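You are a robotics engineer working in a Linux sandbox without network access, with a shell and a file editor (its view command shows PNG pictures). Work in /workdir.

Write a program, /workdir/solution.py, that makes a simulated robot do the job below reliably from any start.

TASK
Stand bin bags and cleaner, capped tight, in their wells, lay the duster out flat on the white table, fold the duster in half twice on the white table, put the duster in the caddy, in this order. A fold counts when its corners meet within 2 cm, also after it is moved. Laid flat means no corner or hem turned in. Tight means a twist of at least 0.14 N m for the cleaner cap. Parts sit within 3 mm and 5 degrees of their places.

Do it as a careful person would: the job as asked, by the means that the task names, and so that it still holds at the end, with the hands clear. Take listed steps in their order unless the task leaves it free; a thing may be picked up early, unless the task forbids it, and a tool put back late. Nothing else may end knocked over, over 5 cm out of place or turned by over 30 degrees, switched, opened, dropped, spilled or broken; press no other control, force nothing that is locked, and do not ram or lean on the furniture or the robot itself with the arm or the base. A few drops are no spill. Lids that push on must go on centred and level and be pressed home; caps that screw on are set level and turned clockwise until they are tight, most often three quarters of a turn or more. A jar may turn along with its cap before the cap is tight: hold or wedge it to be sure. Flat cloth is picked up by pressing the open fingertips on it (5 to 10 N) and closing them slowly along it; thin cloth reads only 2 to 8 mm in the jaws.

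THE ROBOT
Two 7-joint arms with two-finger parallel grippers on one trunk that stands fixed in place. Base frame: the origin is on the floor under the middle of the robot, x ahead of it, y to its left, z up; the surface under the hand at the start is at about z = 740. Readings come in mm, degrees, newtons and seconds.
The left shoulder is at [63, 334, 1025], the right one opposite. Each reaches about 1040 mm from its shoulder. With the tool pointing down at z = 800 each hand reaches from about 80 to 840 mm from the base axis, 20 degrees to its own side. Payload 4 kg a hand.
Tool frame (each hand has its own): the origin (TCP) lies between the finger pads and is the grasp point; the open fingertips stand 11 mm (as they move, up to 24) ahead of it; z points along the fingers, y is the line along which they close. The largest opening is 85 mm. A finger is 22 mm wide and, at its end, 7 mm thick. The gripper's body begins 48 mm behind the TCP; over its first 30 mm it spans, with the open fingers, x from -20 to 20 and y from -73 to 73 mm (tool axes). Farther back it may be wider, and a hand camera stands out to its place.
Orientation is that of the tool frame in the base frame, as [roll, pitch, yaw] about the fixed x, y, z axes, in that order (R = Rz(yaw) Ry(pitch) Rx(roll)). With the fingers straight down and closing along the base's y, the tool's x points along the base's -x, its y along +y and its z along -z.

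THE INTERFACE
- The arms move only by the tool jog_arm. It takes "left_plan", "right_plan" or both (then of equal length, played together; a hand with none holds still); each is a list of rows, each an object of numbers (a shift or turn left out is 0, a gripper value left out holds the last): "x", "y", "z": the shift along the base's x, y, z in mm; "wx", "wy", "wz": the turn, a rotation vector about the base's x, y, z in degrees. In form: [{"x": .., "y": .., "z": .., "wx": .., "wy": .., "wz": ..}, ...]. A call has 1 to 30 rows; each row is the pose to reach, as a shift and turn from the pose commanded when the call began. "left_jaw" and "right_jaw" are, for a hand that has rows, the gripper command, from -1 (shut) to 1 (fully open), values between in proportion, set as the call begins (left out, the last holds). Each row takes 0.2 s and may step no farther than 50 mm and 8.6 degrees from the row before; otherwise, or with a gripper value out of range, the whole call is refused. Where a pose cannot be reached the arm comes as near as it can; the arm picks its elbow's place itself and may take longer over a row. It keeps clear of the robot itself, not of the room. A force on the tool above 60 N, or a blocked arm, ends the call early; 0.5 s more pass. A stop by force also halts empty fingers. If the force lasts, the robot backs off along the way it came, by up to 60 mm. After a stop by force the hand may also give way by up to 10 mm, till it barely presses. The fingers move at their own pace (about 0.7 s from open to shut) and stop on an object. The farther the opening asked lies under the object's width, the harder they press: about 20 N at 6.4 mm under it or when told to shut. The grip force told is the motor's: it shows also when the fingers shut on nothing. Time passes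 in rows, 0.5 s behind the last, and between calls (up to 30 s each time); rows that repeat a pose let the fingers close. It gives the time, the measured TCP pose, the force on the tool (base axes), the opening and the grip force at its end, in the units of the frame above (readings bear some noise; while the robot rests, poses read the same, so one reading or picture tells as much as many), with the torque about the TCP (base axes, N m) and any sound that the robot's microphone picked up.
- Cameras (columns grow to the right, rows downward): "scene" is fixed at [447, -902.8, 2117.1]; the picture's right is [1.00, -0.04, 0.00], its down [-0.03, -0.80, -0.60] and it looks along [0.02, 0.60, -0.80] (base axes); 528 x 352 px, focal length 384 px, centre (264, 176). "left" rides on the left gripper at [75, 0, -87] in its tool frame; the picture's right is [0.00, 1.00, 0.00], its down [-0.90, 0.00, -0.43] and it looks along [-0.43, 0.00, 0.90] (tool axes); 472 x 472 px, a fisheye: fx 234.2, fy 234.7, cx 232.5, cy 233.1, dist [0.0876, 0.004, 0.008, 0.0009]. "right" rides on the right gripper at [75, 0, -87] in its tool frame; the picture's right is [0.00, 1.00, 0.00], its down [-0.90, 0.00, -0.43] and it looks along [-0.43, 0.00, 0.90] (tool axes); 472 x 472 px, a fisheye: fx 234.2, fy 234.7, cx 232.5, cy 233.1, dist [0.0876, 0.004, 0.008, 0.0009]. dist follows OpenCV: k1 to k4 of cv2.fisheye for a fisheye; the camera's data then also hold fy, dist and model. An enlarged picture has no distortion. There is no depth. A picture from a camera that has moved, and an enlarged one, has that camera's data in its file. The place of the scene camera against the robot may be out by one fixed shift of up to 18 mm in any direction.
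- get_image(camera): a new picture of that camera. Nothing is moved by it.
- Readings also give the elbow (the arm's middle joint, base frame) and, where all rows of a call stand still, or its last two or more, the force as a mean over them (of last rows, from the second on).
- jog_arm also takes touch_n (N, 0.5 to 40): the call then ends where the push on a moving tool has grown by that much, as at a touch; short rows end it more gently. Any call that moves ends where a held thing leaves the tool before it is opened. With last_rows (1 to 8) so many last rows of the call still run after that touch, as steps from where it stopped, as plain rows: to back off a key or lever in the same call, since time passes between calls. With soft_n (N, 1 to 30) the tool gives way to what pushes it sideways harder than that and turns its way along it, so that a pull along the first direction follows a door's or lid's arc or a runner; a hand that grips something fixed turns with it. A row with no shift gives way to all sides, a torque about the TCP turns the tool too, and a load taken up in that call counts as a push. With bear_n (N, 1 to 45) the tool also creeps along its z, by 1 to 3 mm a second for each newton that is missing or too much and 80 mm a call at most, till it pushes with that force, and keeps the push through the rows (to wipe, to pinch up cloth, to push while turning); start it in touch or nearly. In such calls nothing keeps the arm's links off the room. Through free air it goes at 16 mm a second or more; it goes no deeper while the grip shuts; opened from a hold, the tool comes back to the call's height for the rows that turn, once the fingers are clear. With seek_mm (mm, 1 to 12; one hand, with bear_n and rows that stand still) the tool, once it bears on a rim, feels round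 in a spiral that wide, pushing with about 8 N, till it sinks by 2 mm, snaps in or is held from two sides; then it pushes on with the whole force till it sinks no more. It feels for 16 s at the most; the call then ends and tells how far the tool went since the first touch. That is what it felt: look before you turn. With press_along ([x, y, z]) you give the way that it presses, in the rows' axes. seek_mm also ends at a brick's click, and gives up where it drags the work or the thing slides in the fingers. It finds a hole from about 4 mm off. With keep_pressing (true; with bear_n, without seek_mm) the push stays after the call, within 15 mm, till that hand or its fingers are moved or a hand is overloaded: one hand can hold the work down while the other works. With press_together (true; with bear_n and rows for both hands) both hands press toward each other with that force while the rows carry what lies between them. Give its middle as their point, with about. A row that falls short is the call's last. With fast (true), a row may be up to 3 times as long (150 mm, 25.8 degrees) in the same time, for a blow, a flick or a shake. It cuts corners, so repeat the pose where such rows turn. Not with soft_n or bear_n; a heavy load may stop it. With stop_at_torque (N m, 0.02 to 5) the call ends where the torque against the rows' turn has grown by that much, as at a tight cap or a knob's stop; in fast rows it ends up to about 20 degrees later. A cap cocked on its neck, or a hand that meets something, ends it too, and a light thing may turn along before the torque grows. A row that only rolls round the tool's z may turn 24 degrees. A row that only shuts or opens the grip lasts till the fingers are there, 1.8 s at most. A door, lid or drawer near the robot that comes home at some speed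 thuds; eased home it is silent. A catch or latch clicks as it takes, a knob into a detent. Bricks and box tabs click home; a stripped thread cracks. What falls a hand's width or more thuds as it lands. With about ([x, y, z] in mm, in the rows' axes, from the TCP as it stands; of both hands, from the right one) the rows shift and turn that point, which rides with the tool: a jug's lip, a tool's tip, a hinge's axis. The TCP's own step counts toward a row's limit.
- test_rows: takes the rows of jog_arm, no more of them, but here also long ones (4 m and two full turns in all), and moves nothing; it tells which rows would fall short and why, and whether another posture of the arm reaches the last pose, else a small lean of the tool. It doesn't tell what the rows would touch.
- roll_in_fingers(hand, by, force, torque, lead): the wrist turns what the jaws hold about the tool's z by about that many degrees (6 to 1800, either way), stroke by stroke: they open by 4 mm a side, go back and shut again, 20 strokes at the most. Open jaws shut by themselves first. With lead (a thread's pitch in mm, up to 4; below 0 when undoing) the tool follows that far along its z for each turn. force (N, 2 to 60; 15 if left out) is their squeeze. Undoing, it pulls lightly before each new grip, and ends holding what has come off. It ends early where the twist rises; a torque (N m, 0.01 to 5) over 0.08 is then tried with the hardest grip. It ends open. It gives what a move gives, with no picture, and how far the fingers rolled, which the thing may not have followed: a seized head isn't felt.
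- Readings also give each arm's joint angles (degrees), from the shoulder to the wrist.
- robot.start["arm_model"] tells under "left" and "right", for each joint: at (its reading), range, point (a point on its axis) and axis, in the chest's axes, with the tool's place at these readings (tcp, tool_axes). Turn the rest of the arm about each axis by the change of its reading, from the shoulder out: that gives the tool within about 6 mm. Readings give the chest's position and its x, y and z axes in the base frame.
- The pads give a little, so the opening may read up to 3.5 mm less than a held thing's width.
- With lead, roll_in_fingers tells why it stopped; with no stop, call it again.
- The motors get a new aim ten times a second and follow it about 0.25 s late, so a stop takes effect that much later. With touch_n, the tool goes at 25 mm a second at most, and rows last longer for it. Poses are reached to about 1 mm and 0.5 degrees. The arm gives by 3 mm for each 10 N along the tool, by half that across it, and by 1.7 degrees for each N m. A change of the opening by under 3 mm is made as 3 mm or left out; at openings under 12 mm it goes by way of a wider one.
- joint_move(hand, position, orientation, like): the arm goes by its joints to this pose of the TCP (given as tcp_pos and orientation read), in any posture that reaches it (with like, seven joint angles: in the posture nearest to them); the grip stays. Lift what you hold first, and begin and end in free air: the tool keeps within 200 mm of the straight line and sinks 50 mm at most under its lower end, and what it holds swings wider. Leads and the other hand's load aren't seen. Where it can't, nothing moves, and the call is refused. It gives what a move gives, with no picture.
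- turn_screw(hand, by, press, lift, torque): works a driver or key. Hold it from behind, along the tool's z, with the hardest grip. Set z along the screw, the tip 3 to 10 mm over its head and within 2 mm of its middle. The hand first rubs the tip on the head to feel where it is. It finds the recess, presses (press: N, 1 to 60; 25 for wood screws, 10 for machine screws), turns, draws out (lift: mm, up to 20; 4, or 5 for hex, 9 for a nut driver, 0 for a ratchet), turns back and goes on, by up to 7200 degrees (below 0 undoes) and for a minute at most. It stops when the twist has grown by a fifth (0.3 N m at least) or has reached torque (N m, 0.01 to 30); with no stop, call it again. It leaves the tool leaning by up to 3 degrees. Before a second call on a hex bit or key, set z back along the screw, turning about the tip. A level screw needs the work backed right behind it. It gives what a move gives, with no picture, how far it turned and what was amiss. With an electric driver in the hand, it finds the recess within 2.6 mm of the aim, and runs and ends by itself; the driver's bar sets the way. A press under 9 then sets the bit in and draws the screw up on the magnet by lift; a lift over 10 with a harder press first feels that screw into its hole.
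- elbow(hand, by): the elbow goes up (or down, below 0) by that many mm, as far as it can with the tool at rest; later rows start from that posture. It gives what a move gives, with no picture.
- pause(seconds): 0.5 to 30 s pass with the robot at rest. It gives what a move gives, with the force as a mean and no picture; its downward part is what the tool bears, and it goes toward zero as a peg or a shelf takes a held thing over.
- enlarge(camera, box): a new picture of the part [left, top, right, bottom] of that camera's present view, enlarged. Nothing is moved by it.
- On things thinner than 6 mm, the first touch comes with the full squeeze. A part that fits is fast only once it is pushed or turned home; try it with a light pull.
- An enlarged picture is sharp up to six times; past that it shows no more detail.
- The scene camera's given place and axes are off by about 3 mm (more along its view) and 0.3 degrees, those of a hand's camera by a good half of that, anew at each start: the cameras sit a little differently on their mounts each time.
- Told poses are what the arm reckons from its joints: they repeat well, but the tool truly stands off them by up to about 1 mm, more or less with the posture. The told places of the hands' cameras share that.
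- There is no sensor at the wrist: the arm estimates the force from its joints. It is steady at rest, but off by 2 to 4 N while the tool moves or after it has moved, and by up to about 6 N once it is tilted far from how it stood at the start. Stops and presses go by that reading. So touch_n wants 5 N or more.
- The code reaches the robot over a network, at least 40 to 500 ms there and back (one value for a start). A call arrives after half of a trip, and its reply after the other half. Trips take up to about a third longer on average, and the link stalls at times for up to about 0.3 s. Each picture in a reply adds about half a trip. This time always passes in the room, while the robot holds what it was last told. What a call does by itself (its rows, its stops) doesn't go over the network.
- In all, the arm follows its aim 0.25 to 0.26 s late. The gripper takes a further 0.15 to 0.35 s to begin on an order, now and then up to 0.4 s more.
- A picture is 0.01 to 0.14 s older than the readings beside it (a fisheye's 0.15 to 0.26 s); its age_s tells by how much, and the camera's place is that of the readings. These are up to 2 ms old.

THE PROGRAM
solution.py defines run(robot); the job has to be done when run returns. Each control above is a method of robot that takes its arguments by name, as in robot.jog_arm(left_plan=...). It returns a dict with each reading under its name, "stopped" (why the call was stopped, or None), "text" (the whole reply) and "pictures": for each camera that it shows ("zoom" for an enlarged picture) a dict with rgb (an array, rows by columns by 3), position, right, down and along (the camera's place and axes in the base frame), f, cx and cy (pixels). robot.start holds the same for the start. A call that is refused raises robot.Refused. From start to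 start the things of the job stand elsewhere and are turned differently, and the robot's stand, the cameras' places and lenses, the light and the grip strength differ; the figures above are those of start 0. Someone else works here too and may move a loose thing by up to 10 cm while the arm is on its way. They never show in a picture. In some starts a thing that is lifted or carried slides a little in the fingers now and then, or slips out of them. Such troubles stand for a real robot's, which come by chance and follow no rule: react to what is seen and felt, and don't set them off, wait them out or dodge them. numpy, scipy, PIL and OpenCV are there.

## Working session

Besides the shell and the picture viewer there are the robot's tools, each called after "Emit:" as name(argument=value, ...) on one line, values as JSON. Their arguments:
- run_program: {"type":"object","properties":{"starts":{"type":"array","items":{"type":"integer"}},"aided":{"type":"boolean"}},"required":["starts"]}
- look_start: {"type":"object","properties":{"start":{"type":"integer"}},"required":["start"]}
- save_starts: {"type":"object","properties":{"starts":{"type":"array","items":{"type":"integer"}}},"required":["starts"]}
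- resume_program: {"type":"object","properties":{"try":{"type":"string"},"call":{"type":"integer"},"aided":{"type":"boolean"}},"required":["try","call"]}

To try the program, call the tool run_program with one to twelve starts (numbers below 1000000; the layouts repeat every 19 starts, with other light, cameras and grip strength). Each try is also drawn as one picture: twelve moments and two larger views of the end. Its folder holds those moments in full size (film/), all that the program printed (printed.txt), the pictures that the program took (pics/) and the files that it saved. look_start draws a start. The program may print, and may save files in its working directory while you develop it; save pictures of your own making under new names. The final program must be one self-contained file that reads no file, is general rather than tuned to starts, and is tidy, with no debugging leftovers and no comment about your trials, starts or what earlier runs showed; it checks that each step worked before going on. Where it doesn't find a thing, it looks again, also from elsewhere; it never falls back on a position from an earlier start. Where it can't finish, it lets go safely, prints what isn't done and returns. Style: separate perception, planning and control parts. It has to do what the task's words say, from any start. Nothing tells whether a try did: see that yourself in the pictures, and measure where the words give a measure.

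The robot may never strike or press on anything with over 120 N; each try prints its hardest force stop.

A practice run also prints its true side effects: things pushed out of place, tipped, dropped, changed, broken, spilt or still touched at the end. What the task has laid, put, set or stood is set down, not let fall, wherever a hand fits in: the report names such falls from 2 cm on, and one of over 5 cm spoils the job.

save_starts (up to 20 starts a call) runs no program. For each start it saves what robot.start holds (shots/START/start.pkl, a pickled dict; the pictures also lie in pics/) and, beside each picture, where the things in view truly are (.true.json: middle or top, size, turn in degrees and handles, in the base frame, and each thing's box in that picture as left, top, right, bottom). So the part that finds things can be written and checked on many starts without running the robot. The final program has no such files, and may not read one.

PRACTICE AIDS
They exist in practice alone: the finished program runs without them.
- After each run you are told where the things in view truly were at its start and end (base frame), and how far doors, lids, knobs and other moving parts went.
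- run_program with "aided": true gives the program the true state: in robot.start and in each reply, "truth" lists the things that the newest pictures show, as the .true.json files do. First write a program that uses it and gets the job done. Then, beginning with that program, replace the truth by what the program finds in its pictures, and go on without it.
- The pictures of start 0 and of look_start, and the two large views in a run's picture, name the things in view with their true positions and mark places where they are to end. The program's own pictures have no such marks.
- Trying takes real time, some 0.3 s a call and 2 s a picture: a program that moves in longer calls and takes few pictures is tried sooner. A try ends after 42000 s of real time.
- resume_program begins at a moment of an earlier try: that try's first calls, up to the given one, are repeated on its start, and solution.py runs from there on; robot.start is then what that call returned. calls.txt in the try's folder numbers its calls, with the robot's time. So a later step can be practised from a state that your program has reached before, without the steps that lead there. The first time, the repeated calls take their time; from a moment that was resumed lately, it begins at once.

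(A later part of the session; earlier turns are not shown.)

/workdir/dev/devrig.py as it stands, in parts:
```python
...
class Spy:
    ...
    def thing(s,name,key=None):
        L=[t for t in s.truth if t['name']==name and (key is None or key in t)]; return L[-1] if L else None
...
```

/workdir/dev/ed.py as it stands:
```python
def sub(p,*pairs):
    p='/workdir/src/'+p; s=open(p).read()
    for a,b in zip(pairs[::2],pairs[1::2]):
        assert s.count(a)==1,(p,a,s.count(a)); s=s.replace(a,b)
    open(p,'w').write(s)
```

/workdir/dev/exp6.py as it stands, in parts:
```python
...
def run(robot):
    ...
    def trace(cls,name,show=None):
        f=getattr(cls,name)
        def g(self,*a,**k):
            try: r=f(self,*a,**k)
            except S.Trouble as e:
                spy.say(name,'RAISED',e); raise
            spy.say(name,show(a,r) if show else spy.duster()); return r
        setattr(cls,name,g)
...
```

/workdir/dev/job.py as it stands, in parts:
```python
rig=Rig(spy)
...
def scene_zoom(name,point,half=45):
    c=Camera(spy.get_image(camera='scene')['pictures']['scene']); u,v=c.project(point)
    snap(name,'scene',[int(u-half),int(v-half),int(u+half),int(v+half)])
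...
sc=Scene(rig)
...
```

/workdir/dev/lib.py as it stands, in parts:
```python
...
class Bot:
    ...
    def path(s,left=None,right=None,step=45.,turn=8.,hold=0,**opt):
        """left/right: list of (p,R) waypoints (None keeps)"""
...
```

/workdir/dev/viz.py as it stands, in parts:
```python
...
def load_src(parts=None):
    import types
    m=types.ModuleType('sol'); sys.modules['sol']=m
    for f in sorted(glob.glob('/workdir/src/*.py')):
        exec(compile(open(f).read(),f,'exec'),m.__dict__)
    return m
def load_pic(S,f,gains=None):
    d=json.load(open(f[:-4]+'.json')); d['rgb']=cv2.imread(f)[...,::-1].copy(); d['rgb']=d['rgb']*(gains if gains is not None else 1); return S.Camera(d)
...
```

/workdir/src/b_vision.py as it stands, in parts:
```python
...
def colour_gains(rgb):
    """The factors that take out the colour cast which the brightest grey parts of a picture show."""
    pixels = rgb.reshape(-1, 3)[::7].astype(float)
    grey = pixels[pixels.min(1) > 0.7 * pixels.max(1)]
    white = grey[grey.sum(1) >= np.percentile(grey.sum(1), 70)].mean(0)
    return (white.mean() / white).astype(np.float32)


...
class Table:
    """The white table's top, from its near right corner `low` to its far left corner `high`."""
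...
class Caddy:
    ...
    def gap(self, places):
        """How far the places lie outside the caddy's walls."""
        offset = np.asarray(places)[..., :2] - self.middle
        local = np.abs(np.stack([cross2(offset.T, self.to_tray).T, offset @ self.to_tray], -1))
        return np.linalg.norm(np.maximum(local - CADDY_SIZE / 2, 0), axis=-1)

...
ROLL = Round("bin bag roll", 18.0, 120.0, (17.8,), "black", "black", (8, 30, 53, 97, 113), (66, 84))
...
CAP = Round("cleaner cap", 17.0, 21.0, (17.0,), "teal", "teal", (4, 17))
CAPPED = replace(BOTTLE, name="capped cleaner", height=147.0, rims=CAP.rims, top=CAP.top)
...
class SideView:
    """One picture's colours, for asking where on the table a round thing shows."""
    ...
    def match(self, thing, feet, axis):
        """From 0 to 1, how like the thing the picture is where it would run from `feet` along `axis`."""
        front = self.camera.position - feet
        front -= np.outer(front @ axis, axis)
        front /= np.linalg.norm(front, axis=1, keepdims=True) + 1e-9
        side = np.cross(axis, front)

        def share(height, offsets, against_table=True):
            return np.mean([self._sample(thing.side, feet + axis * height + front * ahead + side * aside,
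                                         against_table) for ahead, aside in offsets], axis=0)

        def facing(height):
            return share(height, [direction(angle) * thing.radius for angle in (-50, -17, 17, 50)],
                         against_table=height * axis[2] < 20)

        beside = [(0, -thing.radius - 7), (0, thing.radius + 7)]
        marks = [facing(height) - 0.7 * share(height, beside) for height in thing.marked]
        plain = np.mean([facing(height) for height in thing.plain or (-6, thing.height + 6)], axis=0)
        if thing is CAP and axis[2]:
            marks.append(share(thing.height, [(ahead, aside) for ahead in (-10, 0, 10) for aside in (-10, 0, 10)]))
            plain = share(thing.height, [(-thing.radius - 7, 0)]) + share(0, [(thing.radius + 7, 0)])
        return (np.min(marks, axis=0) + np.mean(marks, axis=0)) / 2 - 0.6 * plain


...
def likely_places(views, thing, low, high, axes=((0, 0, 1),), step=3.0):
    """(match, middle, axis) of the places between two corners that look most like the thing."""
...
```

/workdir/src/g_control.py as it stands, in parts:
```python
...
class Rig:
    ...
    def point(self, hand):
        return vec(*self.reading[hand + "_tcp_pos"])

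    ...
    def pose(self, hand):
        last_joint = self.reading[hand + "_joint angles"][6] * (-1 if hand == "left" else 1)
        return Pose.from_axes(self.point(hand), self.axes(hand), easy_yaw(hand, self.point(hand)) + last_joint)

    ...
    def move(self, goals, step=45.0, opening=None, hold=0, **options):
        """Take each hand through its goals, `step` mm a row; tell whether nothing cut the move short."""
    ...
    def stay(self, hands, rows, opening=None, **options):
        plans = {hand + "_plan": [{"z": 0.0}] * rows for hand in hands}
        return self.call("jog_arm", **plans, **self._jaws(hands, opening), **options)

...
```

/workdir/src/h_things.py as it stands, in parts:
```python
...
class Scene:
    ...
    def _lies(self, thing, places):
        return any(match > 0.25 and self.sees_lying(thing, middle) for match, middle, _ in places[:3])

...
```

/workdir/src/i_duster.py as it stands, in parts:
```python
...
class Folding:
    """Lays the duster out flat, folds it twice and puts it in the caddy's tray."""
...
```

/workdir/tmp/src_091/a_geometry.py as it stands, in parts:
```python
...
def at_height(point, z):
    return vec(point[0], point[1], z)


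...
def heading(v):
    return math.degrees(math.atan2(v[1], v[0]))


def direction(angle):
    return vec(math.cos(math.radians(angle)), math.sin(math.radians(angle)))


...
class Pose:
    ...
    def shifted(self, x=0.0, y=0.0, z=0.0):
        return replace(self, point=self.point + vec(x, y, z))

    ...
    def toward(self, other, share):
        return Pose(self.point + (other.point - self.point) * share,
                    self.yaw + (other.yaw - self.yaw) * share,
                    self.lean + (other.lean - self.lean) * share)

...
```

View /workdir/tmp/m.png

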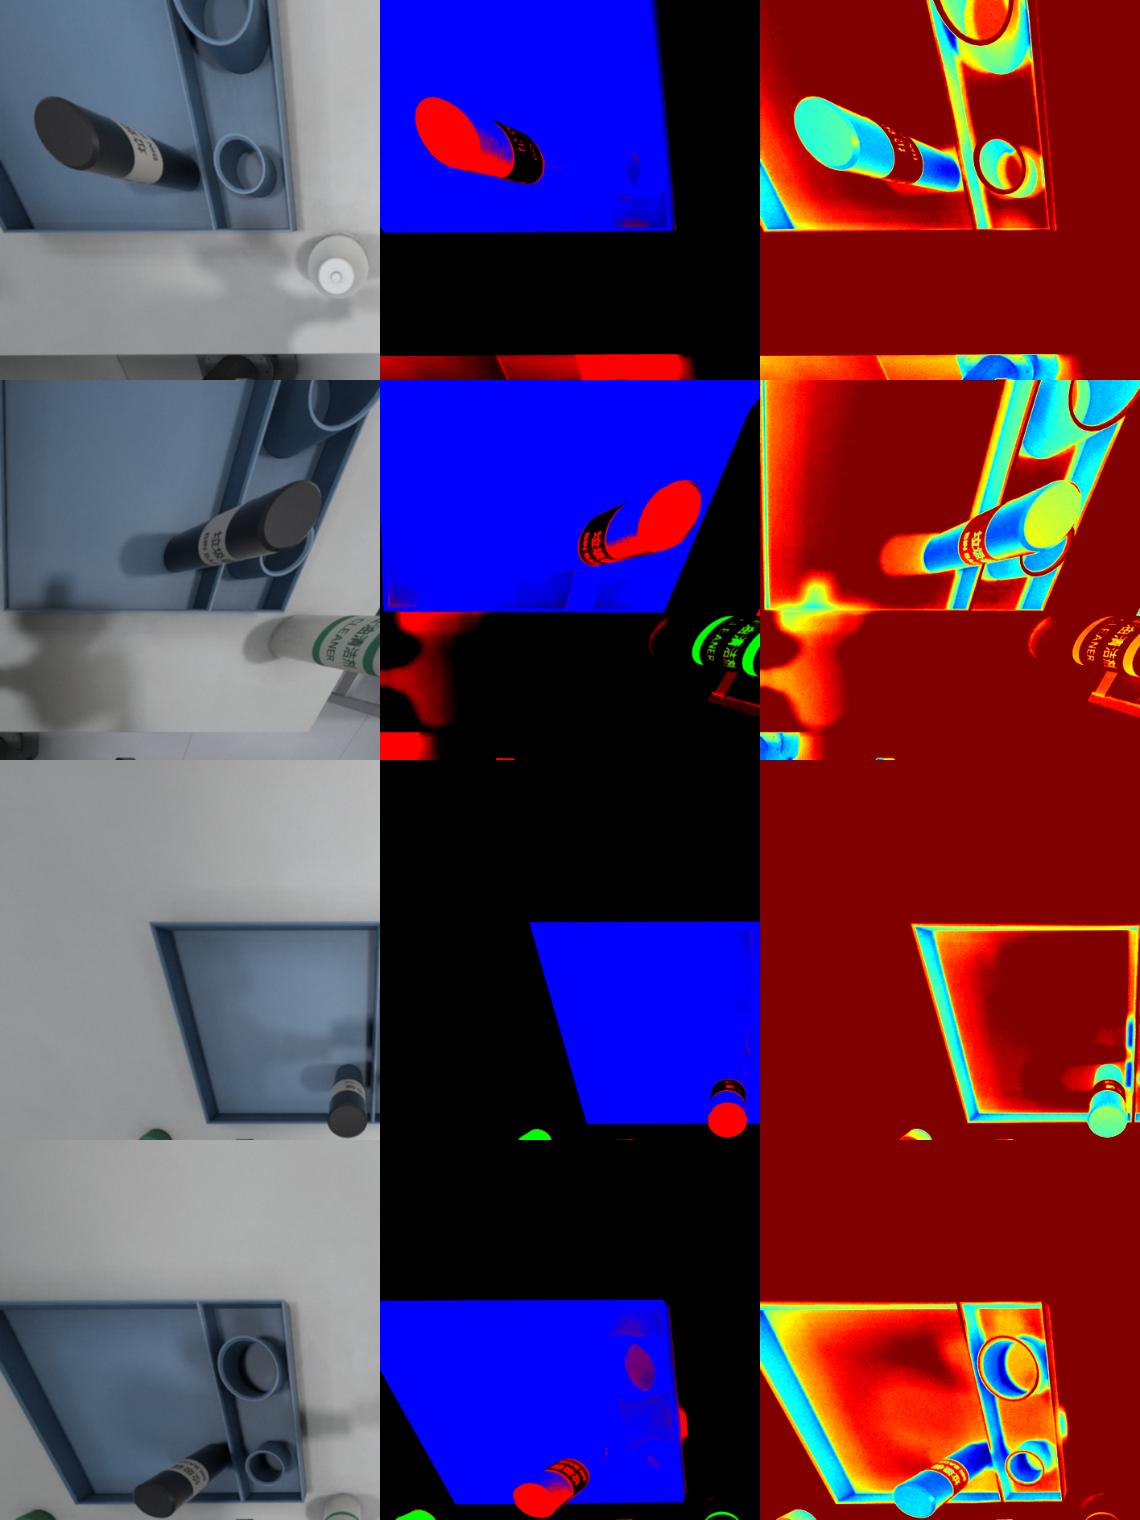

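```bash
cd /workdir; grep -l "roll is not between\|bottle is not between\|cap is not between\|cleaner is not between" runs/*/log.txt runs/*/printed.txt 2>/dev/null | while read f; do echo "== $f"; grep -B3 -m2 "roll is not between\|bottle is not between\|cap is not between\|cleaner is not between" $f | cut -c1-170; done | tail -150; cat dev/devrig.py
```

```text
== runs/031_start18/log.txt
    c36 t=60.0 jog_arm touch_n=10 |r n=2 p=[402.3,-70.8,837.5] f=[-0.6,0.4,1.8] tz=0.23 o=62.0 g=0.0 j=[19,35,-26,106,21,44,-26] # 
    c37 t=61.7 jog_arm right_jaw=-1.0 |r n=3 p=[402.2,-70.9,837.5] f=[-0.5,0.1,1.6] tz=0.25 o=35.6 g=22.4 j=[19,35,-26,106,21,44,-26] # 
    c38 t=64.6 jog_arm  |r n=20 p=[469.6,-212.8,924.5] f=[-0.7,0.7,0.4] tz=0.02 o=23.2 g=1.6 j=[8,24,-10,100,5,56,-62] !! stopped in row 13 (right hand): the held thing l
[38 t=65 r=117] Trouble: the bin bag roll is not between the fingers.
== runs/032_start20/log.txt
    c67 t=104.2 jog_arm touch_n=10 |r n=2 p=[335.1,-505.5,841.8] f=[1.3,-0.1,0.1] tz=0.04 o=76.3 g=0.2 j=[-35,22,-3,125,2,33,1] # 
    c68 t=105.9 jog_arm right_jaw=-1.0 |r n=3 p=[335.4,-505.3,842.2] f=[1.4,-0.3,0.5] tz=0.05 o=47.3 g=40.8 j=[-35,22,-3,125,2,33,1] # 
    c69 t=108.3 jog_arm  |r n=20 p=[370.0,-320.6,907.5] f=[0.2,0.1,-1.3] tz=-0.21 o=35.5 g=1.4 j=[-8,12,-12,122,4,46,-36] !! stopped in row 10 (right hand): the held thin
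[69 t=108 r=163] Trouble: the cleaner bottle is not between the fingers.
== runs/032_start26/log.txt
    c61 t=115.8 jog_arm touch_n=10 |r n=2 p=[334.8,-418.7,841.8] f=[0.8,-0.6,1.2] tz=0.13 o=76.4 g=0.2 j=[-13,18,6,132,-3,30,6] # 
    c62 t=117.9 jog_arm right_jaw=-1.0 |r n=3 p=[335.1,-418.7,842.3] f=[0.9,-0.8,1.0] tz=0.12 o=47.6 g=37.3 j=[-13,18,6,132,-3,30,6] # 
    c63 t=119.5 jog_arm  |r n=17 p=[346.2,-377.1,907.0] f=[0.7,-1.3,-0.1] tz=0.11 o=34.7 g=1.6 j=[-6,9,4,126,0,44,-5] !! stopped in row 5 (right hand): the held thing lef
[63 t=120 r=183] Trouble: the cleaner bottle is not between the fingers.
== runs/034_start20/log.txt
    ~~~~~~~~~~~~~~~^^
  File "/workdir/src/h_things.py", line 37, in check_load
    raise Trouble(f"the {thing.name} is not between the fingers")
sol.Trouble: the cleaner bottle is not between the fingers
== runs/036_start20/log.txt
    ~~~~~~~~~~~~~~~^^
  File "/workdir/src/h_things.py", line 37, in check_load
    raise Trouble(f"the {thing.name} is not between the fingers")
sol.Trouble: the cleaner cap is not between the fingers
== runs/066_start12/log.txt
    c38 t=66.5 jog_arm right_jaw=-1.0 |r n=3 p=[400.5,-181.4,838.3] f=[-0.9,2.2,1.2] tz=0.08 o=35.8 g=34.5 j=[3,30,-27,117,21,39,-14] # [[500,450,756],[539,275,745],[567,
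    c39 t=67.8 jog_arm  |r n=21 p=[407.2,-184.9,903.6] f=[-0.3,2.0,0.8] tz=0.09 o=0.0 g=28.0 j=[0,23,-30,111,14,50,-13] !! stopped in row 4 (right hand): the held thing l
    c40 t=69.3 jog_arm right_jaw=-0.76 |r n=2 p=[407.0,-184.7,903.6] f=[-0.9,1.6,0.4] tz=0.1 o=9.9 g=0.1 j=[0,23,-30,111,14,50,-13] # [[500,450,756],[539,275,745],[567,30
[40 t=69 r=118] Trouble: the bin bag roll is not between the fingers.
== runs/084_start38/log.txt
    c166 t=319.1 jog_arm right_jaw=-1.0 |r n=3 p=[442.4,31.9,889.3] f=[-0.2,0.5,1.6] tz=0.1 o=33.2 g=38.5 j=[33,39,-17,83,12,60,-8] # [[515,394,761],[624,346,748],[640,39
    c167 t=320.6 jog_arm  |r n=22 p=[456.5,14.4,955.6] f=[-1.1,1.7,-0.3] tz=-0.02 o=0.0 g=30.8 j=[32,34,-16,77,9,70,-11] !! stopped in row 5 (right hand): the held thing 
    c168 t=322.2 jog_arm right_jaw=-0.76 |r n=2 p=[456.8,14.1,955.5] f=[-1.2,1.7,-0.2] tz=-0.03 o=10.1 g=0.1 j=[32,34,-16,77,9,70,-11] # [[515,394,761],[624,346,748],[640
[168 t=322 r=271] Trouble: the capped cleaner is not between the fingers.
== runs/084_start54/log.txt
    c162 t=296.9 jog_arm right_jaw=-1.0 |r n=3 p=[488.8,-81.1,890.0] f=[-0.7,-0.4,-0.5] tz=0.21 o=33.7 g=37.4 j=[22,35,-13,90,9,56,-7] # [[555,311,751],[660,168,745],[661
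    c163 t=298.5 jog_arm  |r n=21 p=[511.7,-107.5,955.1] f=[-1.5,0.2,-0.8] tz=0.13 o=0.0 g=27.4 j=[19,31,-11,82,6,67,-12] !! stopped in row 5 (right hand): the held thing
    c164 t=299.9 jog_arm right_jaw=-0.76 |r n=2 p=[511.8,-107.8,955.0] f=[-1.5,-0.5,-0.6] tz=0.15 o=10.0 g=0.1 j=[20,31,-10,82,6,67,-12] # [[555,311,751],[660,168,745],[6
[164 t=300 r=266] Trouble: the capped cleaner is not between the fingers.
== runs/086_start47/log.txt
    c38 t=72.0 jog_arm right_jaw=-1.0 |r n=3 p=[460.4,-118.9,837.4] f=[-0.5,0.3,1.4] tz=-0.08 o=35.6 g=22.3 j=[8,38,-29,101,24,47,-19] # [[417,393,757],[498,238,746],[514
    c39 t=73.6 jog_arm  |r n=20 p=[465.6,-148.3,903.6] f=[0.8,0.0,-0.5] tz=0.11 o=22.8 g=1.9 j=[5,30,-29,98,17,56,-22] !! stopped in row 5 (right hand): the held thing le
    c40 t=75.4 jog_arm right_jaw=-0.23 |r n=2 p=[465.5,-148.4,903.3] f=[1.7,0.7,0.6] tz=-0.02 o=32.7 g=0.0 j=[5,30,-29,98,17,56,-22] # [[417,393,757],[498,238,746],[514,2
[40 t=75 r=55] Trouble: the bin bag roll is not between the fingers.
== runs/086_start48/log.txt
    c61 t=98.9 jog_arm right_jaw=-1.0 |r n=3 p=[284.4,-452.3,841.8] f=[-0.5,0.1,0.4] tz=0.15 o=48.3 g=23.4 j=[-34,16,-5,137,2,28,-2] # [[290,342,756],[389,195,745],[408,2
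    c62 t=100.6 jog_arm  |r n=18 p=[308.6,-383.6,907.2] f=[-0.6,-0.7,-0.3] tz=0.1 o=0.0 g=19.2 j=[-23,6,-12,131,2,44,-20] !! stopped in row 6 (right hand): the held thing
    c63 t=102.1 jog_arm right_jaw=-0.76 |r n=2 p=[308.8,-383.5,907.2] f=[-0.5,0.2,-1.4] tz=0.02 o=9.9 g=0.1 j=[-23,6,-12,131,2,44,-19] # [[290,342,756],[389,195,745],[408
[63 t=102 r=80] Trouble: the cleaner bottle is not between the fingers.
== runs/086_start49/log.txt
    c78 t=152.6 jog_arm right_jaw=-1.0 |r n=3 p=[439.0,-349.6,766.0] f=[0.9,0.7,0.9] tz=0.03 o=34.0 g=28.7 j=[-4,37,-2,119,2,24,1] # [[480,370,750],[571,235,746],[595,259
    c79 t=155.4 jog_arm  |r n=16 p=[396.0,-192.8,930.7] f=[-0.1,-2.3,-2.2] tz=-0.04 o=0.0 g=23.3 j=[17,16,-7,111,3,53,-25] !! heard: thud | stopped in row 10 (right hand)
    c80 t=157.1 jog_arm right_jaw=-0.76 |r n=2 p=[396.0,-192.7,930.7] f=[0.5,-1.0,-1.2] tz=-0.03 o=9.9 g=0.0 j=[16,16,-7,111,3,53,-25] # [[480,370,750],[571,235,746],[595
[80 t=157 r=110] Trouble: the cleaner cap is not between the fingers.
== runs/091_start1121/log.txt
    c160 t=288.4 jog_arm right_jaw=-1.0 |r n=3 p=[442.2,31.8,890.3] f=[0.7,0.3,-0.9] tz=0.02 o=33.3 g=33.9 j=[34,39,-16,83,11,60,-7] # [[515,393,761],[624,345,748],[640,3
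    c161 t=290.5 jog_arm  |r n=22 p=[499.9,-41.5,955.6] f=[-0.5,1.5,-0.7] tz=-0.24 o=0.0 g=27.5 j=[29,34,-8,77,4,69,-26] !! heard: thud | stopped in row 8 (right hand): t
    c162 t=291.9 jog_arm right_jaw=-0.76 |r n=2 p=[499.9,-41.6,955.4] f=[0.3,1.4,-0.6] tz=-0.19 o=9.9 g=0.0 j=[29,34,-8,77,5,69,-26] # [[515,393,761],[624,345,748],[640,3
[162 t=292 r=257] Trouble: the capped cleaner is not between the fingers.
== runs/092_start1212/log.txt
    c40 t=72.8 jog_arm right_jaw=-1.0 |r n=3 p=[507.7,-242.2,838.1] f=[-1.3,-0.3,0.6] tz=0.07 o=35.5 g=22.1 j=[1,35,-15,101,12,45,-7] # [[525,452,751],[625,305,745],[634,
    c41 t=77.3 jog_arm  |r n=19 p=[615.8,-306.1,903.2] f=[-0.6,0.9,-1.6] tz=0.04 o=24.0 g=1.2 j=[9,40,12,75,-9,65,-86] !! stopped in row 19 (right hand): the held thing l
    c42 t=79.0 jog_arm right_jaw=-0.2 |r n=2 p=[615.8,-306.3,903.2] f=[-0.7,1.1,-1.8] tz=0.03 o=33.9 g=0.0 j=[9,40,12,75,-9,65,-86] # [[525,452,751],[625,305,745],[634,33
[42 t=79 r=59] Trouble: the bin bag roll is not between the fingers.
== runs/089_start111/printed.txt
Done: find the things.
Trouble: the bin bag roll is not between the fingers.
Trouble: the fingers did not close on the fallen bin bag roll.
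Trouble: the bin bag roll is not between the fingers.
"""development only: logging wrapper"""
import os,re,time,pickle,sys,traceback,json
sys.path.insert(0,'/workdir/dev')
from viz import *
class Spy:
    def __init__(s,robot):
        s._r=robot; s.start=robot.start; s.Refused=robot.Refused; s.n=0; s.t0=time.time(); s.truth=robot.start.get('truth',[]); s.f=open('log.txt','w'); s.t=robot.start.get('t',0)
        s.no=int(re.search(r'start(\d+)',os.getcwd()).group(1)); s.pics=[]
    def say(s,*a):
        print(f'[{s.n} t={s.t:.0f} r={time.time()-s.t0:.0f}]',*a,file=s.f,flush=True)
    def thing(s,name,key=None):
        L=[t for t in s.truth if t['name']==name and (key is None or key in t)]; return L[-1] if L else None
    def duster(s):
        d=s.thing('duster'); return (str([[int(a) for a in c] for c in d['own_corners']]).replace(' ','')+f" open={d['lies_open']} top={d['top_z']:.0f}") if d else ''
    def __getattr__(s,name):
        def call(**k):
            s.n+=1
            try: r=getattr(s._r,name)(**k)
            except s.Refused as e:
                s.say('REFUSED',name,e); raise
            if r.get('truth'):
                new=r['truth']; names={t['name'] for t in new}; s.truth=[t for t in s.truth if t['name'] not in names]+new
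            if 't' in r:
                s.t=r['t']; hs=[h for h in ('left','right') if h+'_plan' in k or k.get('hand')==h] or ['left','right']
                o=f"{name} "+' '.join(f'{a}={round(v,2) if isinstance(v,float) else v}' for a,v in k.items() if not a.endswith('_plan') and a not in('position','orientation','like'))
                for h in hs: o+=f" |{h[0]} n={len(k.get(h+'_plan',[]))} p={r[h+'_tcp_pos']} f={r[h+'_wrist_force']} tz={r[h+'_ft_torque'][2]} o={r[h+'_opening']} g={r[h+'_grip_force']} j={[round(a) for a in r[h+'_joint angles']]}".replace(', ',',')
                extra=[l for l in r['text'].split('\n') if not l.startswith(('left_','right_','t:','chest','left joints','right joints'))]
                if extra: o+=' !! '+' | '.join(extra)
                print(f'    c{s.n} t={s.t:.1f}',o,'#',s.duster(),file=s.f,flush=True)
            for c,p in r.get('pictures',{}).items():
                s.pics.append((s.n,k.get('camera'),[float(a) for a in p['position']],float(p['f']),float(p['cx']),s.truth))
            return r
        return call
    def keep(s,name,obj):
        pickle.dump(dict(obj=obj,truth=s.truth,call=s.n),open(f'k{s.n:03d}_{name}.pkl','wb'))
    def show(s,name,im): cv2.imwrite(f'v{s.n:03d}_{name}.png',im)
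```

```bash
cd /workdir; cat > tmp/e.py <<'E'
import sys; sys.path.insert(0,'dev')
from ed import sub
sub('b_vision.py','''        if thing is CAP and axis[2]:
            marks.append(share(thing.height, [(ahead, aside) for ahead in (-10, 0, 10) for aside in (-10, 0, 10)]))
            plain = share(thing.height, [(-thing.radius - 7, 0)]) + share(0, [(thing.radius + 7, 0)])
        return (np.min(marks, axis=0) + np.mean(marks, axis=0)) / 2 - 0.6 * plain
''','''        top_alone = 0
        if thing.top and axis[2]:
            top = share(thing.height, product((-10, 0, 10), repeat=2))
            behind = share(thing.height, [(-thing.radius - 7, 0)])
            top_alone = top - behind - share(thing.height, beside)
            if thing is CAP:
                marks, plain = marks + [top], behind + share(0, [(thing.radius + 7, 0)])
        return np.maximum((np.min(marks, axis=0) + np.mean(marks, axis=0)) / 2 - 0.6 * plain, 0.45 * top_alone)
''')
sub('b_vision.py','''        """From 0 to 1, how like the thing the picture is where it would run from `feet` along `axis`."""
''','''        """From 0 to 1, how like the thing the picture is where it would run from `feet` along `axis`.

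        In the caddy its side mirrors the blue, so its top alone counts too, though for less.
        """
''')
E
python3 tmp/e.py
cat > tmp/t1.py <<'E'
import sys; sys.path.insert(0,'dev')
from viz import *
S=load_src()
d='runs/092_start1212/pics/'
g=S.colour_gains(cv2.imread(d+'010_right.png')[...,::-1])
T=S.Table(np.array([400,-560.]),np.array([980,640.]))
for ns in (('022','023','025','026','029','030','032','033'),('058','059','061','062','065','066','068','069'),('072','073','075','076','079','080','082','083')):
    views=[S.SideView(load_pic(S,d+n+'_zoom.png',g),T) for n in ns]
    for th in (S.ROLL,S.BOTTLE,S.CAP,S.CAPPED):
        print(th.name,[(round(m,2),p.round().tolist()) for m,p,a in S.likely_places(views,th,T.low,T.low+[520,820])])
E
python3 tmp/t1.py
cat >> dev/job.py <<'E'
def drops(which,lo=0.1,hi=1.0,tilt=(0,16),seed=0):
    """rigid part with one thing let fall somewhere on its first carry"""
    rng=np.random.default_rng(spy.no+seed); target=which[spy.no%len(which)]; left=[1]
    travel=Rig.travel
    def t(self,hand,pose,height,**k):
        if left[0] and sc.load and sc.load.thing is target:
            left[0]-=1; now=self.pose(hand); s=rng.uniform(lo,hi); mid=now.toward(pose,s); z=max(now.point[2],height)*(1-s)+max(pose.point[2],height)*s
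            d=direction(heading(pose.point-now.point)+rng.uniform(-70,70)); a=rng.uniform(*tilt)
            self.move({hand:[now.at(max(now.point[2],height)),replace(mid.at(z),lean=mid.lean-d*a)]},step=30)
            self.stay([hand],2,opening=85); self.move({hand:self.pose(hand).shifted(z=30)}); self.stay([hand],3,opening=0)
            spy.get_image(camera='scene')
            spy.say('DROP',target.name,round(s,2),'tilt',round(a),'at',mid.point[:2].round(),'gap',sc.caddy.gap(mid.point).round(),[(x['name'],x.get('middle') or x.get('top')) for x in spy.truth if 'bag' in x['name'] or 'cleaner' in x['name']])
            scene_zoom('drop',at_height(mid.point,760),40)
            return False
        return travel(self,hand,pose,height,**k)
    Rig.travel=t
    trace(Scene,'sees_lying',lambda a,r:(a[0].name,a[1].round(),r,sc.lying.get(a[0])))
    trace(Scene,'survey',lambda a,r:({k.name:v.round().tolist() for k,v in sc.standing.items()},sc.lying))
    def only(self): spy.say('RIGID',sc.table,sc.caddy,rig.camera_error)
    Folding.fold_and_stow=only; S.Rig=lambda r:rig; S.Scene=lambda r:sc; S.run(spy)
E
cat > tmp/trials.py <<'E'
exec(open('/workdir/dev/job.py').read())
drops([ROLL,CAPPED],0.5,1.0)
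E
cat solution.py
```

```text
bin bag roll [(0.66, [511.0, -242.0, 800.0]), (0.26, [433.0, 16.0, 800.0]), (0.22, [538.0, -152.0, 800.0])]
cleaner bottle [(0.57, [535.0, -473.0, 810.0]), (0.4, [520.0, -26.0, 810.0]), (0.12, [496.0, -473.0, 810.0])]
cleaner cap [(0.94, [520.0, -17.0, 750.0]), (0.21, [544.0, -521.0, 750.0]), (0.18, [523.0, -482.0, 750.0])]
capped cleaner [(0.57, [535.0, -473.0, 814.0]), (0.4, [520.0, -26.0, 814.0]), (0.17, [541.0, -59.0, 814.0])]
bin bag roll [(0.43, [622.0, -311.0, 800.0]), (0.27, [433.0, 16.0, 800.0]), (0.24, [484.0, 37.0, 800.0])]
cleaner bottle [(0.64, [535.0, -473.0, 810.0]), (0.39, [520.0, -26.0, 810.0]), (0.13, [571.0, -470.0, 810.0])]
cleaner cap [(0.94, [520.0, -17.0, 750.0]), (0.21, [544.0, -521.0, 750.0]), (0.19, [532.0, -488.0, 750.0])]
capped cleaner [(0.64, [535.0, -473.0, 814.0]), (0.39, [520.0, -26.0, 814.0]), (0.17, [541.0, -59.0, 814.0])]
bin bag roll [(0.45, [616.0, -308.0, 800.0]), (0.34, [697.0, -104.0, 800.0]), (0.24, [667.0, -98.0, 800.0])]
cleaner bottle [(0.17, [532.0, -470.0, 810.0]), (0.13, [562.0, -470.0, 810.0]), (0.09, [532.0, -62.0, 810.0])]
cleaner cap [(0.3, [523.0, -20.0, 750.0]), (0.21, [538.0, -47.0, 750.0]), (0.15, [517.0, -476.0, 750.0])]
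capped cleaner [(0.17, [532.0, -470.0, 814.0]), (0.13, [562.0, -470.0, 814.0]), (0.1, [628.0, -479.0, 814.0])]
import sys; sys.path.insert(0,'/workdir/dev')
from exp6 import run
```

Emit:
run_program(starts=[1301,1302,1303,1304,1305,1306,1307,1308,1309,1310,1311,1312], aided=true)

```text
start 1301: the program ran to its end; ended at 204 s after 117 calls; force stops 0; side effects: none; picture: runs/093_start1301/film.png
truly, at the start (base frame, mm): cleaner bottle middle [403.0, -579.0, 810.0], turned 79.0 degrees; bin bag roll middle [461.0, -120.0, 800.0], turned 59.0 degrees; cleaner cap middle [396.0, -468.0, 750.0], turned 100.0 degrees; duster middle [528.0, 334.0, 760.0], its own corners [[417.0, 393.0, 757.0], [498.0, 238.0, 746.0], [514.0, 267.0, 793.0], [601.0, 467.0, 743.0]], 33% lying open; white table top [590.0, -60.0, 740.0], turned -90.0 degrees; caddy top [570.0, -330.0, 744.0], turned -90.0 degrees; rag middle [521.0, -829.0, 752.0], its own corners [[475.0, -764.0, 743.0], [470.0, -775.0, 749.0], [448.0, -780.0, 743.0], [463.0, -769.0, 758.0]], 31% lying open; order thirteen bag middle [710.0, -800.0, 868.0], turned -87.0 degrees
truly, at the end (base frame, mm): cleaner bottle middle [403.0, -579.0, 810.0], turned 79.0 degrees; bin bag roll middle [741.0, -672.0, 758.0], turned 149.0 degrees; cleaner cap middle [396.0, -468.0, 750.0], turned 100.0 degrees; duster middle [528.0, 334.0, 760.0], its own corners [[417.0, 393.0, 757.0], [498.0, 238.0, 746.0], [514.0, 267.0, 793.0], [601.0, 467.0, 743.0]], 33% lying open; white table top [590.0, -60.0, 740.0], turned -90.0 degrees; caddy top [570.0, -330.0, 744.0], turned -90.0 degrees; caddy middle [570.0, -370.0, 762.0], turned -90.0 degrees

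start 1302: the program ran to its end; ended at 702 s after 386 calls; force stops 0; side effects: none; picture: runs/093_start1302/film.png
truly, at the start (base frame, mm): cleaner bottle middle [284.0, -452.0, 810.0], turned 132.0 degrees; bin bag roll middle [322.0, -329.0, 800.0], turned 83.0 degrees; cleaner cap middle [278.0, -383.0, 750.0], turned -91.0 degrees; duster middle [409.0, 298.0, 760.0], its own corners [[290.0, 342.0, 756.0], [389.0, 195.0, 745.0], [408.0, 231.0, 793.0], [471.0, 434.0, 743.0]], 33% lying open; white table top [490.0, -60.0, 740.0], turned -90.0 degrees; caddy top [470.0, -330.0, 744.0], turned -90.0 degrees; caddy middle [470.0, -370.0, 762.0], turned -90.0 degrees
truly, at the end (base frame, mm): cleaner bottle middle [508.0, -485.0, 814.0], turned 9.0 degrees; bin bag roll middle [403.0, -480.0, 804.0], turned 58.0 degrees; cleaner cap middle [508.0, -485.0, 881.0], turned 165.0 degrees; duster middle [409.0, 298.0, 760.0], its own corners [[290.0, 342.0, 756.0], [389.0, 195.0, 745.0], [408.0, 231.0, 793.0], [471.0, 434.0, 743.0]], 33% lying open; white table top [490.0, -60.0, 740.0], turned -90.0 degrees; caddy top [466.0, -330.0, 744.0], turned -93.0 degrees; caddy middle [464.0, -370.0, 762.0], turned -93.0 degrees; door lever middle [822.0, 662.0, 1021.0], turned to -0.0 degrees (shut 0.0, open 40.0)
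truly, parts that move: door lever turns from 0 (shut) to 40 (open) degrees: -0 at the start, -0 to -0 on the way, -0 at the end

start 1303: the program ran to its end; ended at 449 s after 247 calls; force stops 0; side effects: none; picture: runs/093_start1303/film.png
truly, at the start (base frame, mm): cleaner bottle middle [415.0, -430.0, 810.0], turned -95.0 degrees; bin bag roll middle [433.0, -127.0, 800.0], turned -112.0 degrees; cleaner cap middle [438.0, -348.0, 750.0], turned -4.0 degrees; duster middle [609.0, 323.0, 760.0], its own corners [[480.0, 370.0, 750.0], [571.0, 235.0, 746.0], [595.0, 259.0, 793.0], [688.0, 455.0, 743.0]], 34% lying open; white table top [640.0, -10.0, 740.0], turned -90.0 degrees; caddy top [620.0, -280.0, 744.0], turned -90.0 degrees; caddy middle [620.0, -320.0, 762.0], turned -90.0 degrees
truly, at the end (base frame, mm): cleaner bottle middle [670.0, -432.0, 814.0], turned 16.0 degrees; bin bag roll middle [565.0, -432.0, 804.0], turned 127.0 degrees; cleaner cap middle [670.0, -432.0, 881.0], turned 106.0 degrees; duster middle [609.0, 323.0, 760.0], its own corners [[480.0, 370.0, 750.0], [571.0, 235.0, 746.0], [595.0, 259.0, 793.0], [688.0, 455.0, 743.0]], 34% lying open; white table top [640.0, -10.0, 740.0], turned -90.0 degrees; caddy top [620.0, -280.0, 744.0], turned -90.0 degrees; caddy middle [620.0, -320.0, 762.0], turned -90.0 degrees

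start 1304: the program ran to its end; ended at 447 s after 242 calls; force stops 0; side effects: none; picture: runs/093_start1304/film.png
truly, at the start (base frame, mm): cleaner bottle middle [398.0, -343.0, 810.0], turned -108.0 degrees; bin bag roll middle [400.0, -181.0, 800.0], turned -63.0 degrees; cleaner cap middle [348.0, -13.0, 750.0], turned -37.0 degrees; duster middle [587.0, 367.0, 760.0], its own corners [[500.0, 451.0, 756.0], [538.0, 276.0, 745.0], [567.0, 303.0, 794.0], [682.0, 480.0, 743.0]], 34% lying open; white table top [590.0, 90.0, 740.0], turned -90.0 degrees; caddy top [570.0, -180.0, 744.0], turned -90.0 degrees; caddy middle [570.0, -220.0, 762.0], turned -90.0 degrees
truly, at the end (base frame, mm): cleaner bottle middle [619.0, -331.0, 814.0], turned 113.0 degrees; bin bag roll middle [516.0, -331.0, 804.0], turned 28.0 degrees; cleaner cap middle [619.0, -331.0, 881.0], turned 109.0 degrees; duster middle [587.0, 367.0, 760.0], its own corners [[500.0, 451.0, 756.0], [538.0, 276.0, 745.0], [567.0, 303.0, 794.0], [682.0, 480.0, 743.0]], 34% lying open; white table top [590.0, 90.0, 740.0], turned -90.0 degrees; caddy top [570.0, -180.0, 744.0], turned -90.0 degrees; caddy middle [570.0, -220.0, 762.0], turned -90.0 degrees; rag middle [520.0, -679.0, 752.0], its own corners [[475.0, -614.0, 743.0], [470.0, -625.0, 749.0], [448.0, -630.0, 743.0], [462.0, -619.0, 758.0]], 31% lying open; order thirteen bag middle [710.0, -650.0, 868.0], turned -87.0 degrees

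start 1305: the program ran to its end; ended at 457 s after 258 calls; force stops 0; side effects: none; picture: runs/093_start1305/film.png
truly, at the start (base frame, mm): cleaner bottle middle [380.0, -536.0, 810.0], turned -110.0 degrees; bin bag roll middle [403.0, -364.0, 800.0], turned -36.0 degrees; cleaner cap middle [392.0, -240.0, 750.0], turned 41.0 degrees; duster middle [546.0, 266.0, 760.0], its own corners [[432.0, 217.0, 758.0], [543.0, 176.0, 748.0], [565.0, 231.0, 774.0], [572.0, 414.0, 743.0]], 32% lying open; white table top [590.0, -60.0, 740.0], turned -90.0 degrees; caddy top [570.0, -330.0, 744.0], turned -90.0 degrees; caddy middle [570.0, -370.0, 762.0], turned -90.0 degrees
truly, at the end (base frame, mm): cleaner bottle middle [620.0, -482.0, 814.0], turned -2.0 degrees; bin bag roll middle [516.0, -481.0, 804.0], turned -131.0 degrees; cleaner cap middle [620.0, -482.0, 881.0], turned 136.0 degrees; duster middle [546.0, 266.0, 760.0], its own corners [[432.0, 217.0, 758.0], [543.0, 176.0, 748.0], [565.0, 231.0, 774.0], [572.0, 414.0, 743.0]], 32% lying open; white table top [590.0, -60.0, 740.0], turned -90.0 degrees; caddy top [570.0, -329.0, 744.0], turned -90.0 degrees; caddy middle [570.0, -369.0, 762.0], turned -90.0 degrees

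start 1306: the program ran to its end; ended at 427 s after 241 calls; force stops 0; side effects: none; picture: runs/093_start1306/film.png
truly, at the start (base frame, mm): cleaner bottle middle [392.0, -381.0, 810.0], turned 66.0 degrees; bin bag roll middle [424.0, -174.0, 800.0], turned -152.0 degrees; cleaner cap middle [429.0, -498.0, 750.0], turned -145.0 degrees; duster middle [524.0, 255.0, 761.0], its own corners [[417.0, 196.0, 764.0], [533.0, 168.0, 749.0], [546.0, 228.0, 775.0], [533.0, 406.0, 743.0]], 32% lying open; white table top [640.0, -10.0, 740.0], turned -90.0 degrees; caddy top [620.0, -280.0, 744.0], turned -90.0 degrees; caddy middle [620.0, -320.0, 762.0], turned -90.0 degrees
truly, at the end (base frame, mm): cleaner bottle middle [670.0, -433.0, 814.0], turned -58.0 degrees; bin bag roll middle [565.0, -432.0, 804.0], turned -87.0 degrees; cleaner cap middle [670.0, -433.0, 881.0], turned 120.0 degrees; duster middle [524.0, 255.0, 761.0], its own corners [[417.0, 196.0, 764.0], [533.0, 168.0, 749.0], [546.0, 228.0, 775.0], [533.0, 406.0, 743.0]], 32% lying open; white table top [640.0, -10.0, 740.0], turned -90.0 degrees; caddy top [620.0, -280.0, 744.0], turned -90.0 degrees; caddy middle [620.0, -320.0, 762.0], turned -90.0 degrees

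start 1307: the program ran to its end; ended at 474 s after 254 calls; force stops 0; side effects: none; picture: runs/093_start1307/film.png
truly, at the start (base frame, mm): cleaner bottle middle [534.0, -470.0, 810.0], turned 79.0 degrees; bin bag roll middle [508.0, -242.0, 800.0], turned 61.0 degrees; cleaner cap middle [518.0, -24.0, 750.0], turned -141.0 degrees; duster middle [636.0, 405.0, 761.0], its own corners [[525.0, 452.0, 751.0], [625.0, 305.0, 745.0], [634.0, 338.0, 803.0], [678.0, 548.0, 743.0]], 32% lying open; white table top [690.0, 40.0, 740.0], turned -90.0 degrees; caddy top [670.0, -230.0, 744.0], turned -90.0 degrees; caddy middle [670.0, -270.0, 762.0], turned -90.0 degrees
truly, at the end (base frame, mm): cleaner bottle middle [721.0, -381.0, 814.0], turned -105.0 degrees; bin bag roll middle [615.0, -381.0, 804.0], turned -44.0 degrees; cleaner cap middle [721.0, -381.0, 881.0], turned 5.0 degrees; duster middle [636.0, 405.0, 761.0], its own corners [[525.0, 452.0, 751.0], [625.0, 305.0, 745.0], [634.0, 338.0, 803.0], [678.0, 548.0, 743.0]], 32% lying open; white table top [690.0, 40.0, 740.0], turned -90.0 degrees; caddy top [670.0, -230.0, 744.0], turned -90.0 degrees; caddy middle [670.0, -270.0, 762.0], turned -90.0 degrees

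start 1308: the program ran to its end; ended at 429 s after 241 calls; force stops 0; side effects: none; picture: runs/093_start1308/film.png
truly, at the start (base frame, mm): cleaner bottle middle [455.0, -404.0, 810.0], turned 114.0 degrees; bin bag roll middle [440.0, -482.0, 800.0], turned -100.0 degrees; cleaner cap middle [469.0, -298.0, 750.0], turned 47.0 degrees; duster middle [671.0, 268.0, 761.0], its own corners [[555.0, 311.0, 751.0], [660.0, 168.0, 745.0], [661.0, 194.0, 791.0], [730.0, 407.0, 743.0]], 32% lying open; white table top [690.0, -10.0, 740.0], turned -90.0 degrees; caddy top [670.0, -280.0, 744.0], turned -90.0 degrees; caddy middle [670.0, -320.0, 762.0], turned -90.0 degrees
truly, at the end (base frame, mm): cleaner bottle middle [719.0, -432.0, 814.0], turned -6.0 degrees; bin bag roll middle [614.0, -432.0, 804.0], turned 176.0 degrees; cleaner cap middle [719.0, -432.0, 881.0], turned -74.0 degrees; duster middle [671.0, 268.0, 761.0], its own corners [[555.0, 311.0, 751.0], [660.0, 168.0, 745.0], [661.0, 194.0, 791.0], [730.0, 407.0, 743.0]], 32% lying open; white table top [690.0, -10.0, 740.0], turned -90.0 degrees; caddy top [670.0, -280.0, 744.0], turned -90.0 degrees; caddy middle [670.0, -320.0, 762.0], turned -90.0 degrees

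start 1309: the program ran to its end; ended at 426 s after 254 calls; force stops 0; side effects: none; picture: runs/093_start1309/film.png
truly, at the start (base frame, mm): cleaner bottle middle [335.0, -302.0, 810.0], turned 12.0 degrees; bin bag roll middle [339.0, -447.0, 800.0], turned 56.0 degrees; cleaner cap middle [339.0, -373.0, 750.0], turned -52.0 degrees; duster middle [461.0, 337.0, 761.0], its own corners [[360.0, 269.0, 757.0], [476.0, 253.0, 748.0], [480.0, 304.0, 792.0], [456.0, 489.0, 743.0]], 31% lying open; white table top [540.0, 40.0, 740.0], turned -90.0 degrees; caddy top [520.0, -230.0, 744.0], turned -90.0 degrees; caddy middle [520.0, -270.0, 762.0], turned -90.0 degrees
truly, at the end (base frame, mm): cleaner bottle middle [571.0, -382.0, 814.0], turned 171.0 degrees; bin bag roll middle [465.0, -382.0, 804.0], turned -4.0 degrees; cleaner cap middle [571.0, -382.0, 881.0], turned 78.0 degrees; duster middle [461.0, 337.0, 761.0], its own corners [[360.0, 269.0, 757.0], [476.0, 253.0, 748.0], [480.0, 304.0, 792.0], [456.0, 489.0, 743.0]], 31% lying open; white table top [540.0, 40.0, 740.0], turned -90.0 degrees; caddy top [520.0, -230.0, 744.0], turned -90.0 degrees; caddy middle [520.0, -270.0, 762.0], turned -90.0 degrees; order thirteen bag middle [660.0, -700.0, 868.0], turned -87.0 degrees; rag middle [470.0, -729.0, 752.0], its own corners [[425.0, -664.0, 743.0], [420.0, -675.0, 749.0], [398.0, -680.0, 743.0], [412.0, -669.0, 758.0]], 31% lying open

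start 1310: the program ran to its end; ended at 437 s after 234 calls; force stops 0; side effects: none; picture: runs/093_start1310/film.png
truly, at the start (base frame, mm): cleaner bottle middle [392.0, -294.0, 810.0], turned 120.0 degrees; bin bag roll middle [402.0, -70.0, 800.0], turned -179.0 degrees; cleaner cap middle [363.0, -468.0, 750.0], turned -158.0 degrees; duster middle [605.0, 329.0, 758.0], its own corners [[485.0, 289.0, 763.0], [594.0, 242.0, 748.0], [757.0, 299.0, 753.0], [633.0, 481.0, 743.0]], 39% lying open; white table top [590.0, 40.0, 740.0], turned -90.0 degrees; caddy top [570.0, -230.0, 744.0], turned -90.0 degrees; caddy middle [570.0, -270.0, 762.0], turned -90.0 degrees
truly, at the end (base frame, mm): cleaner bottle middle [621.0, -382.0, 814.0], turned -18.0 degrees; bin bag roll middle [516.0, -382.0, 804.0], turned -129.0 degrees; cleaner cap middle [621.0, -382.0, 881.0], turned 96.0 degrees; duster middle [605.0, 329.0, 758.0], its own corners [[485.0, 289.0, 763.0], [594.0, 242.0, 748.0], [757.0, 299.0, 753.0], [633.0, 481.0, 743.0]], 39% lying open; white table top [590.0, 40.0, 740.0], turned -90.0 degrees; caddy top [570.0, -230.0, 744.0], turned -90.0 degrees; caddy middle [570.0, -270.0, 762.0], turned -90.0 degrees

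start 1311: the program ran to its end; ended at 448 s after 272 calls; force stops 0; side effects: none; picture: runs/093_start1311/film.png
truly, at the start (base frame, mm): cleaner bottle middle [416.0, -391.0, 810.0], turned 164.0 degrees; bin bag roll middle [462.0, -20.0, 800.0], turned -177.0 degrees; cleaner cap middle [428.0, -115.0, 750.0], turned 123.0 degrees; duster middle [631.0, 436.0, 761.0], its own corners [[515.0, 394.0, 761.0], [624.0, 346.0, 748.0], [640.0, 396.0, 794.0], [670.0, 582.0, 743.0]], 31% lying open; white table top [640.0, 90.0, 740.0], turned -90.0 degrees; caddy top [620.0, -180.0, 744.0], turned -90.0 degrees; caddy middle [620.0, -220.0, 762.0], turned -90.0 degrees
truly, at the end (base frame, mm): cleaner bottle middle [671.0, -332.0, 814.0], turned -55.0 degrees; bin bag roll middle [566.0, -331.0, 804.0], turned 48.0 degrees; cleaner cap middle [671.0, -332.0, 881.0], turned -125.0 degrees; duster middle [631.0, 436.0, 761.0], its own corners [[515.0, 394.0, 761.0], [624.0, 346.0, 748.0], [640.0, 396.0, 794.0], [670.0, 582.0, 743.0]], 31% lying open; white table top [640.0, 90.0, 740.0], turned -90.0 degrees; caddy top [620.0, -180.0, 744.0], turned -90.0 degrees; caddy middle [620.0, -220.0, 762.0], turned -90.0 degrees; rag middle [570.0, -679.0, 752.0], its own corners [[525.0, -614.0, 743.0], [520.0, -625.0, 749.0], [498.0, -630.0, 743.0], [512.0, -619.0, 758.0]], 31% lying open

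start 1312: the program ran to its end; ended at 634 s after 321 calls; force stops 0; side effects: none; picture: runs/093_start1312/film.png
truly, at the start (base frame, mm): cleaner bottle middle [336.0, -506.0, 810.0], turned 162.0 degrees; bin bag roll middle [316.0, -121.0, 800.0], turned 118.0 degrees; cleaner cap middle [328.0, -226.0, 750.0], turned -66.0 degrees; duster middle [457.0, 269.0, 761.0], its own corners [[342.0, 227.0, 769.0], [453.0, 182.0, 748.0], [472.0, 230.0, 788.0], [485.0, 421.0, 743.0]], 31% lying open; white table top [540.0, -60.0, 740.0], turned -90.0 degrees; caddy top [520.0, -330.0, 744.0], turned -90.0 degrees; rag middle [471.0, -829.0, 752.0], its own corners [[425.0, -764.0, 743.0], [420.0, -775.0, 749.0], [398.0, -780.0, 743.0], [413.0, -769.0, 758.0]], 31% lying open; order thirteen bag middle [660.0, -800.0, 868.0], turned -87.0 degrees; order fifteen bag middle [660.0, -925.0, 868.0], turned -85.0 degrees
truly, at the end (base frame, mm): cleaner bottle middle [571.0, -482.0, 814.0], turned -169.0 degrees; bin bag roll middle [466.0, -482.0, 804.0], turned -2.0 degrees; cleaner cap middle [571.0, -482.0, 881.0], turned -52.0 degrees; duster middle [457.0, 269.0, 761.0], its own corners [[342.0, 227.0, 769.0], [453.0, 182.0, 748.0], [472.0, 230.0, 788.0], [485.0, 421.0, 743.0]], 31% lying open; white table top [540.0, -60.0, 740.0], turned -90.0 degrees; caddy top [520.0, -330.0, 744.0], turned -90.0 degrees; caddy middle [520.0, -370.0, 762.0], turned -90.0 degrees
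```

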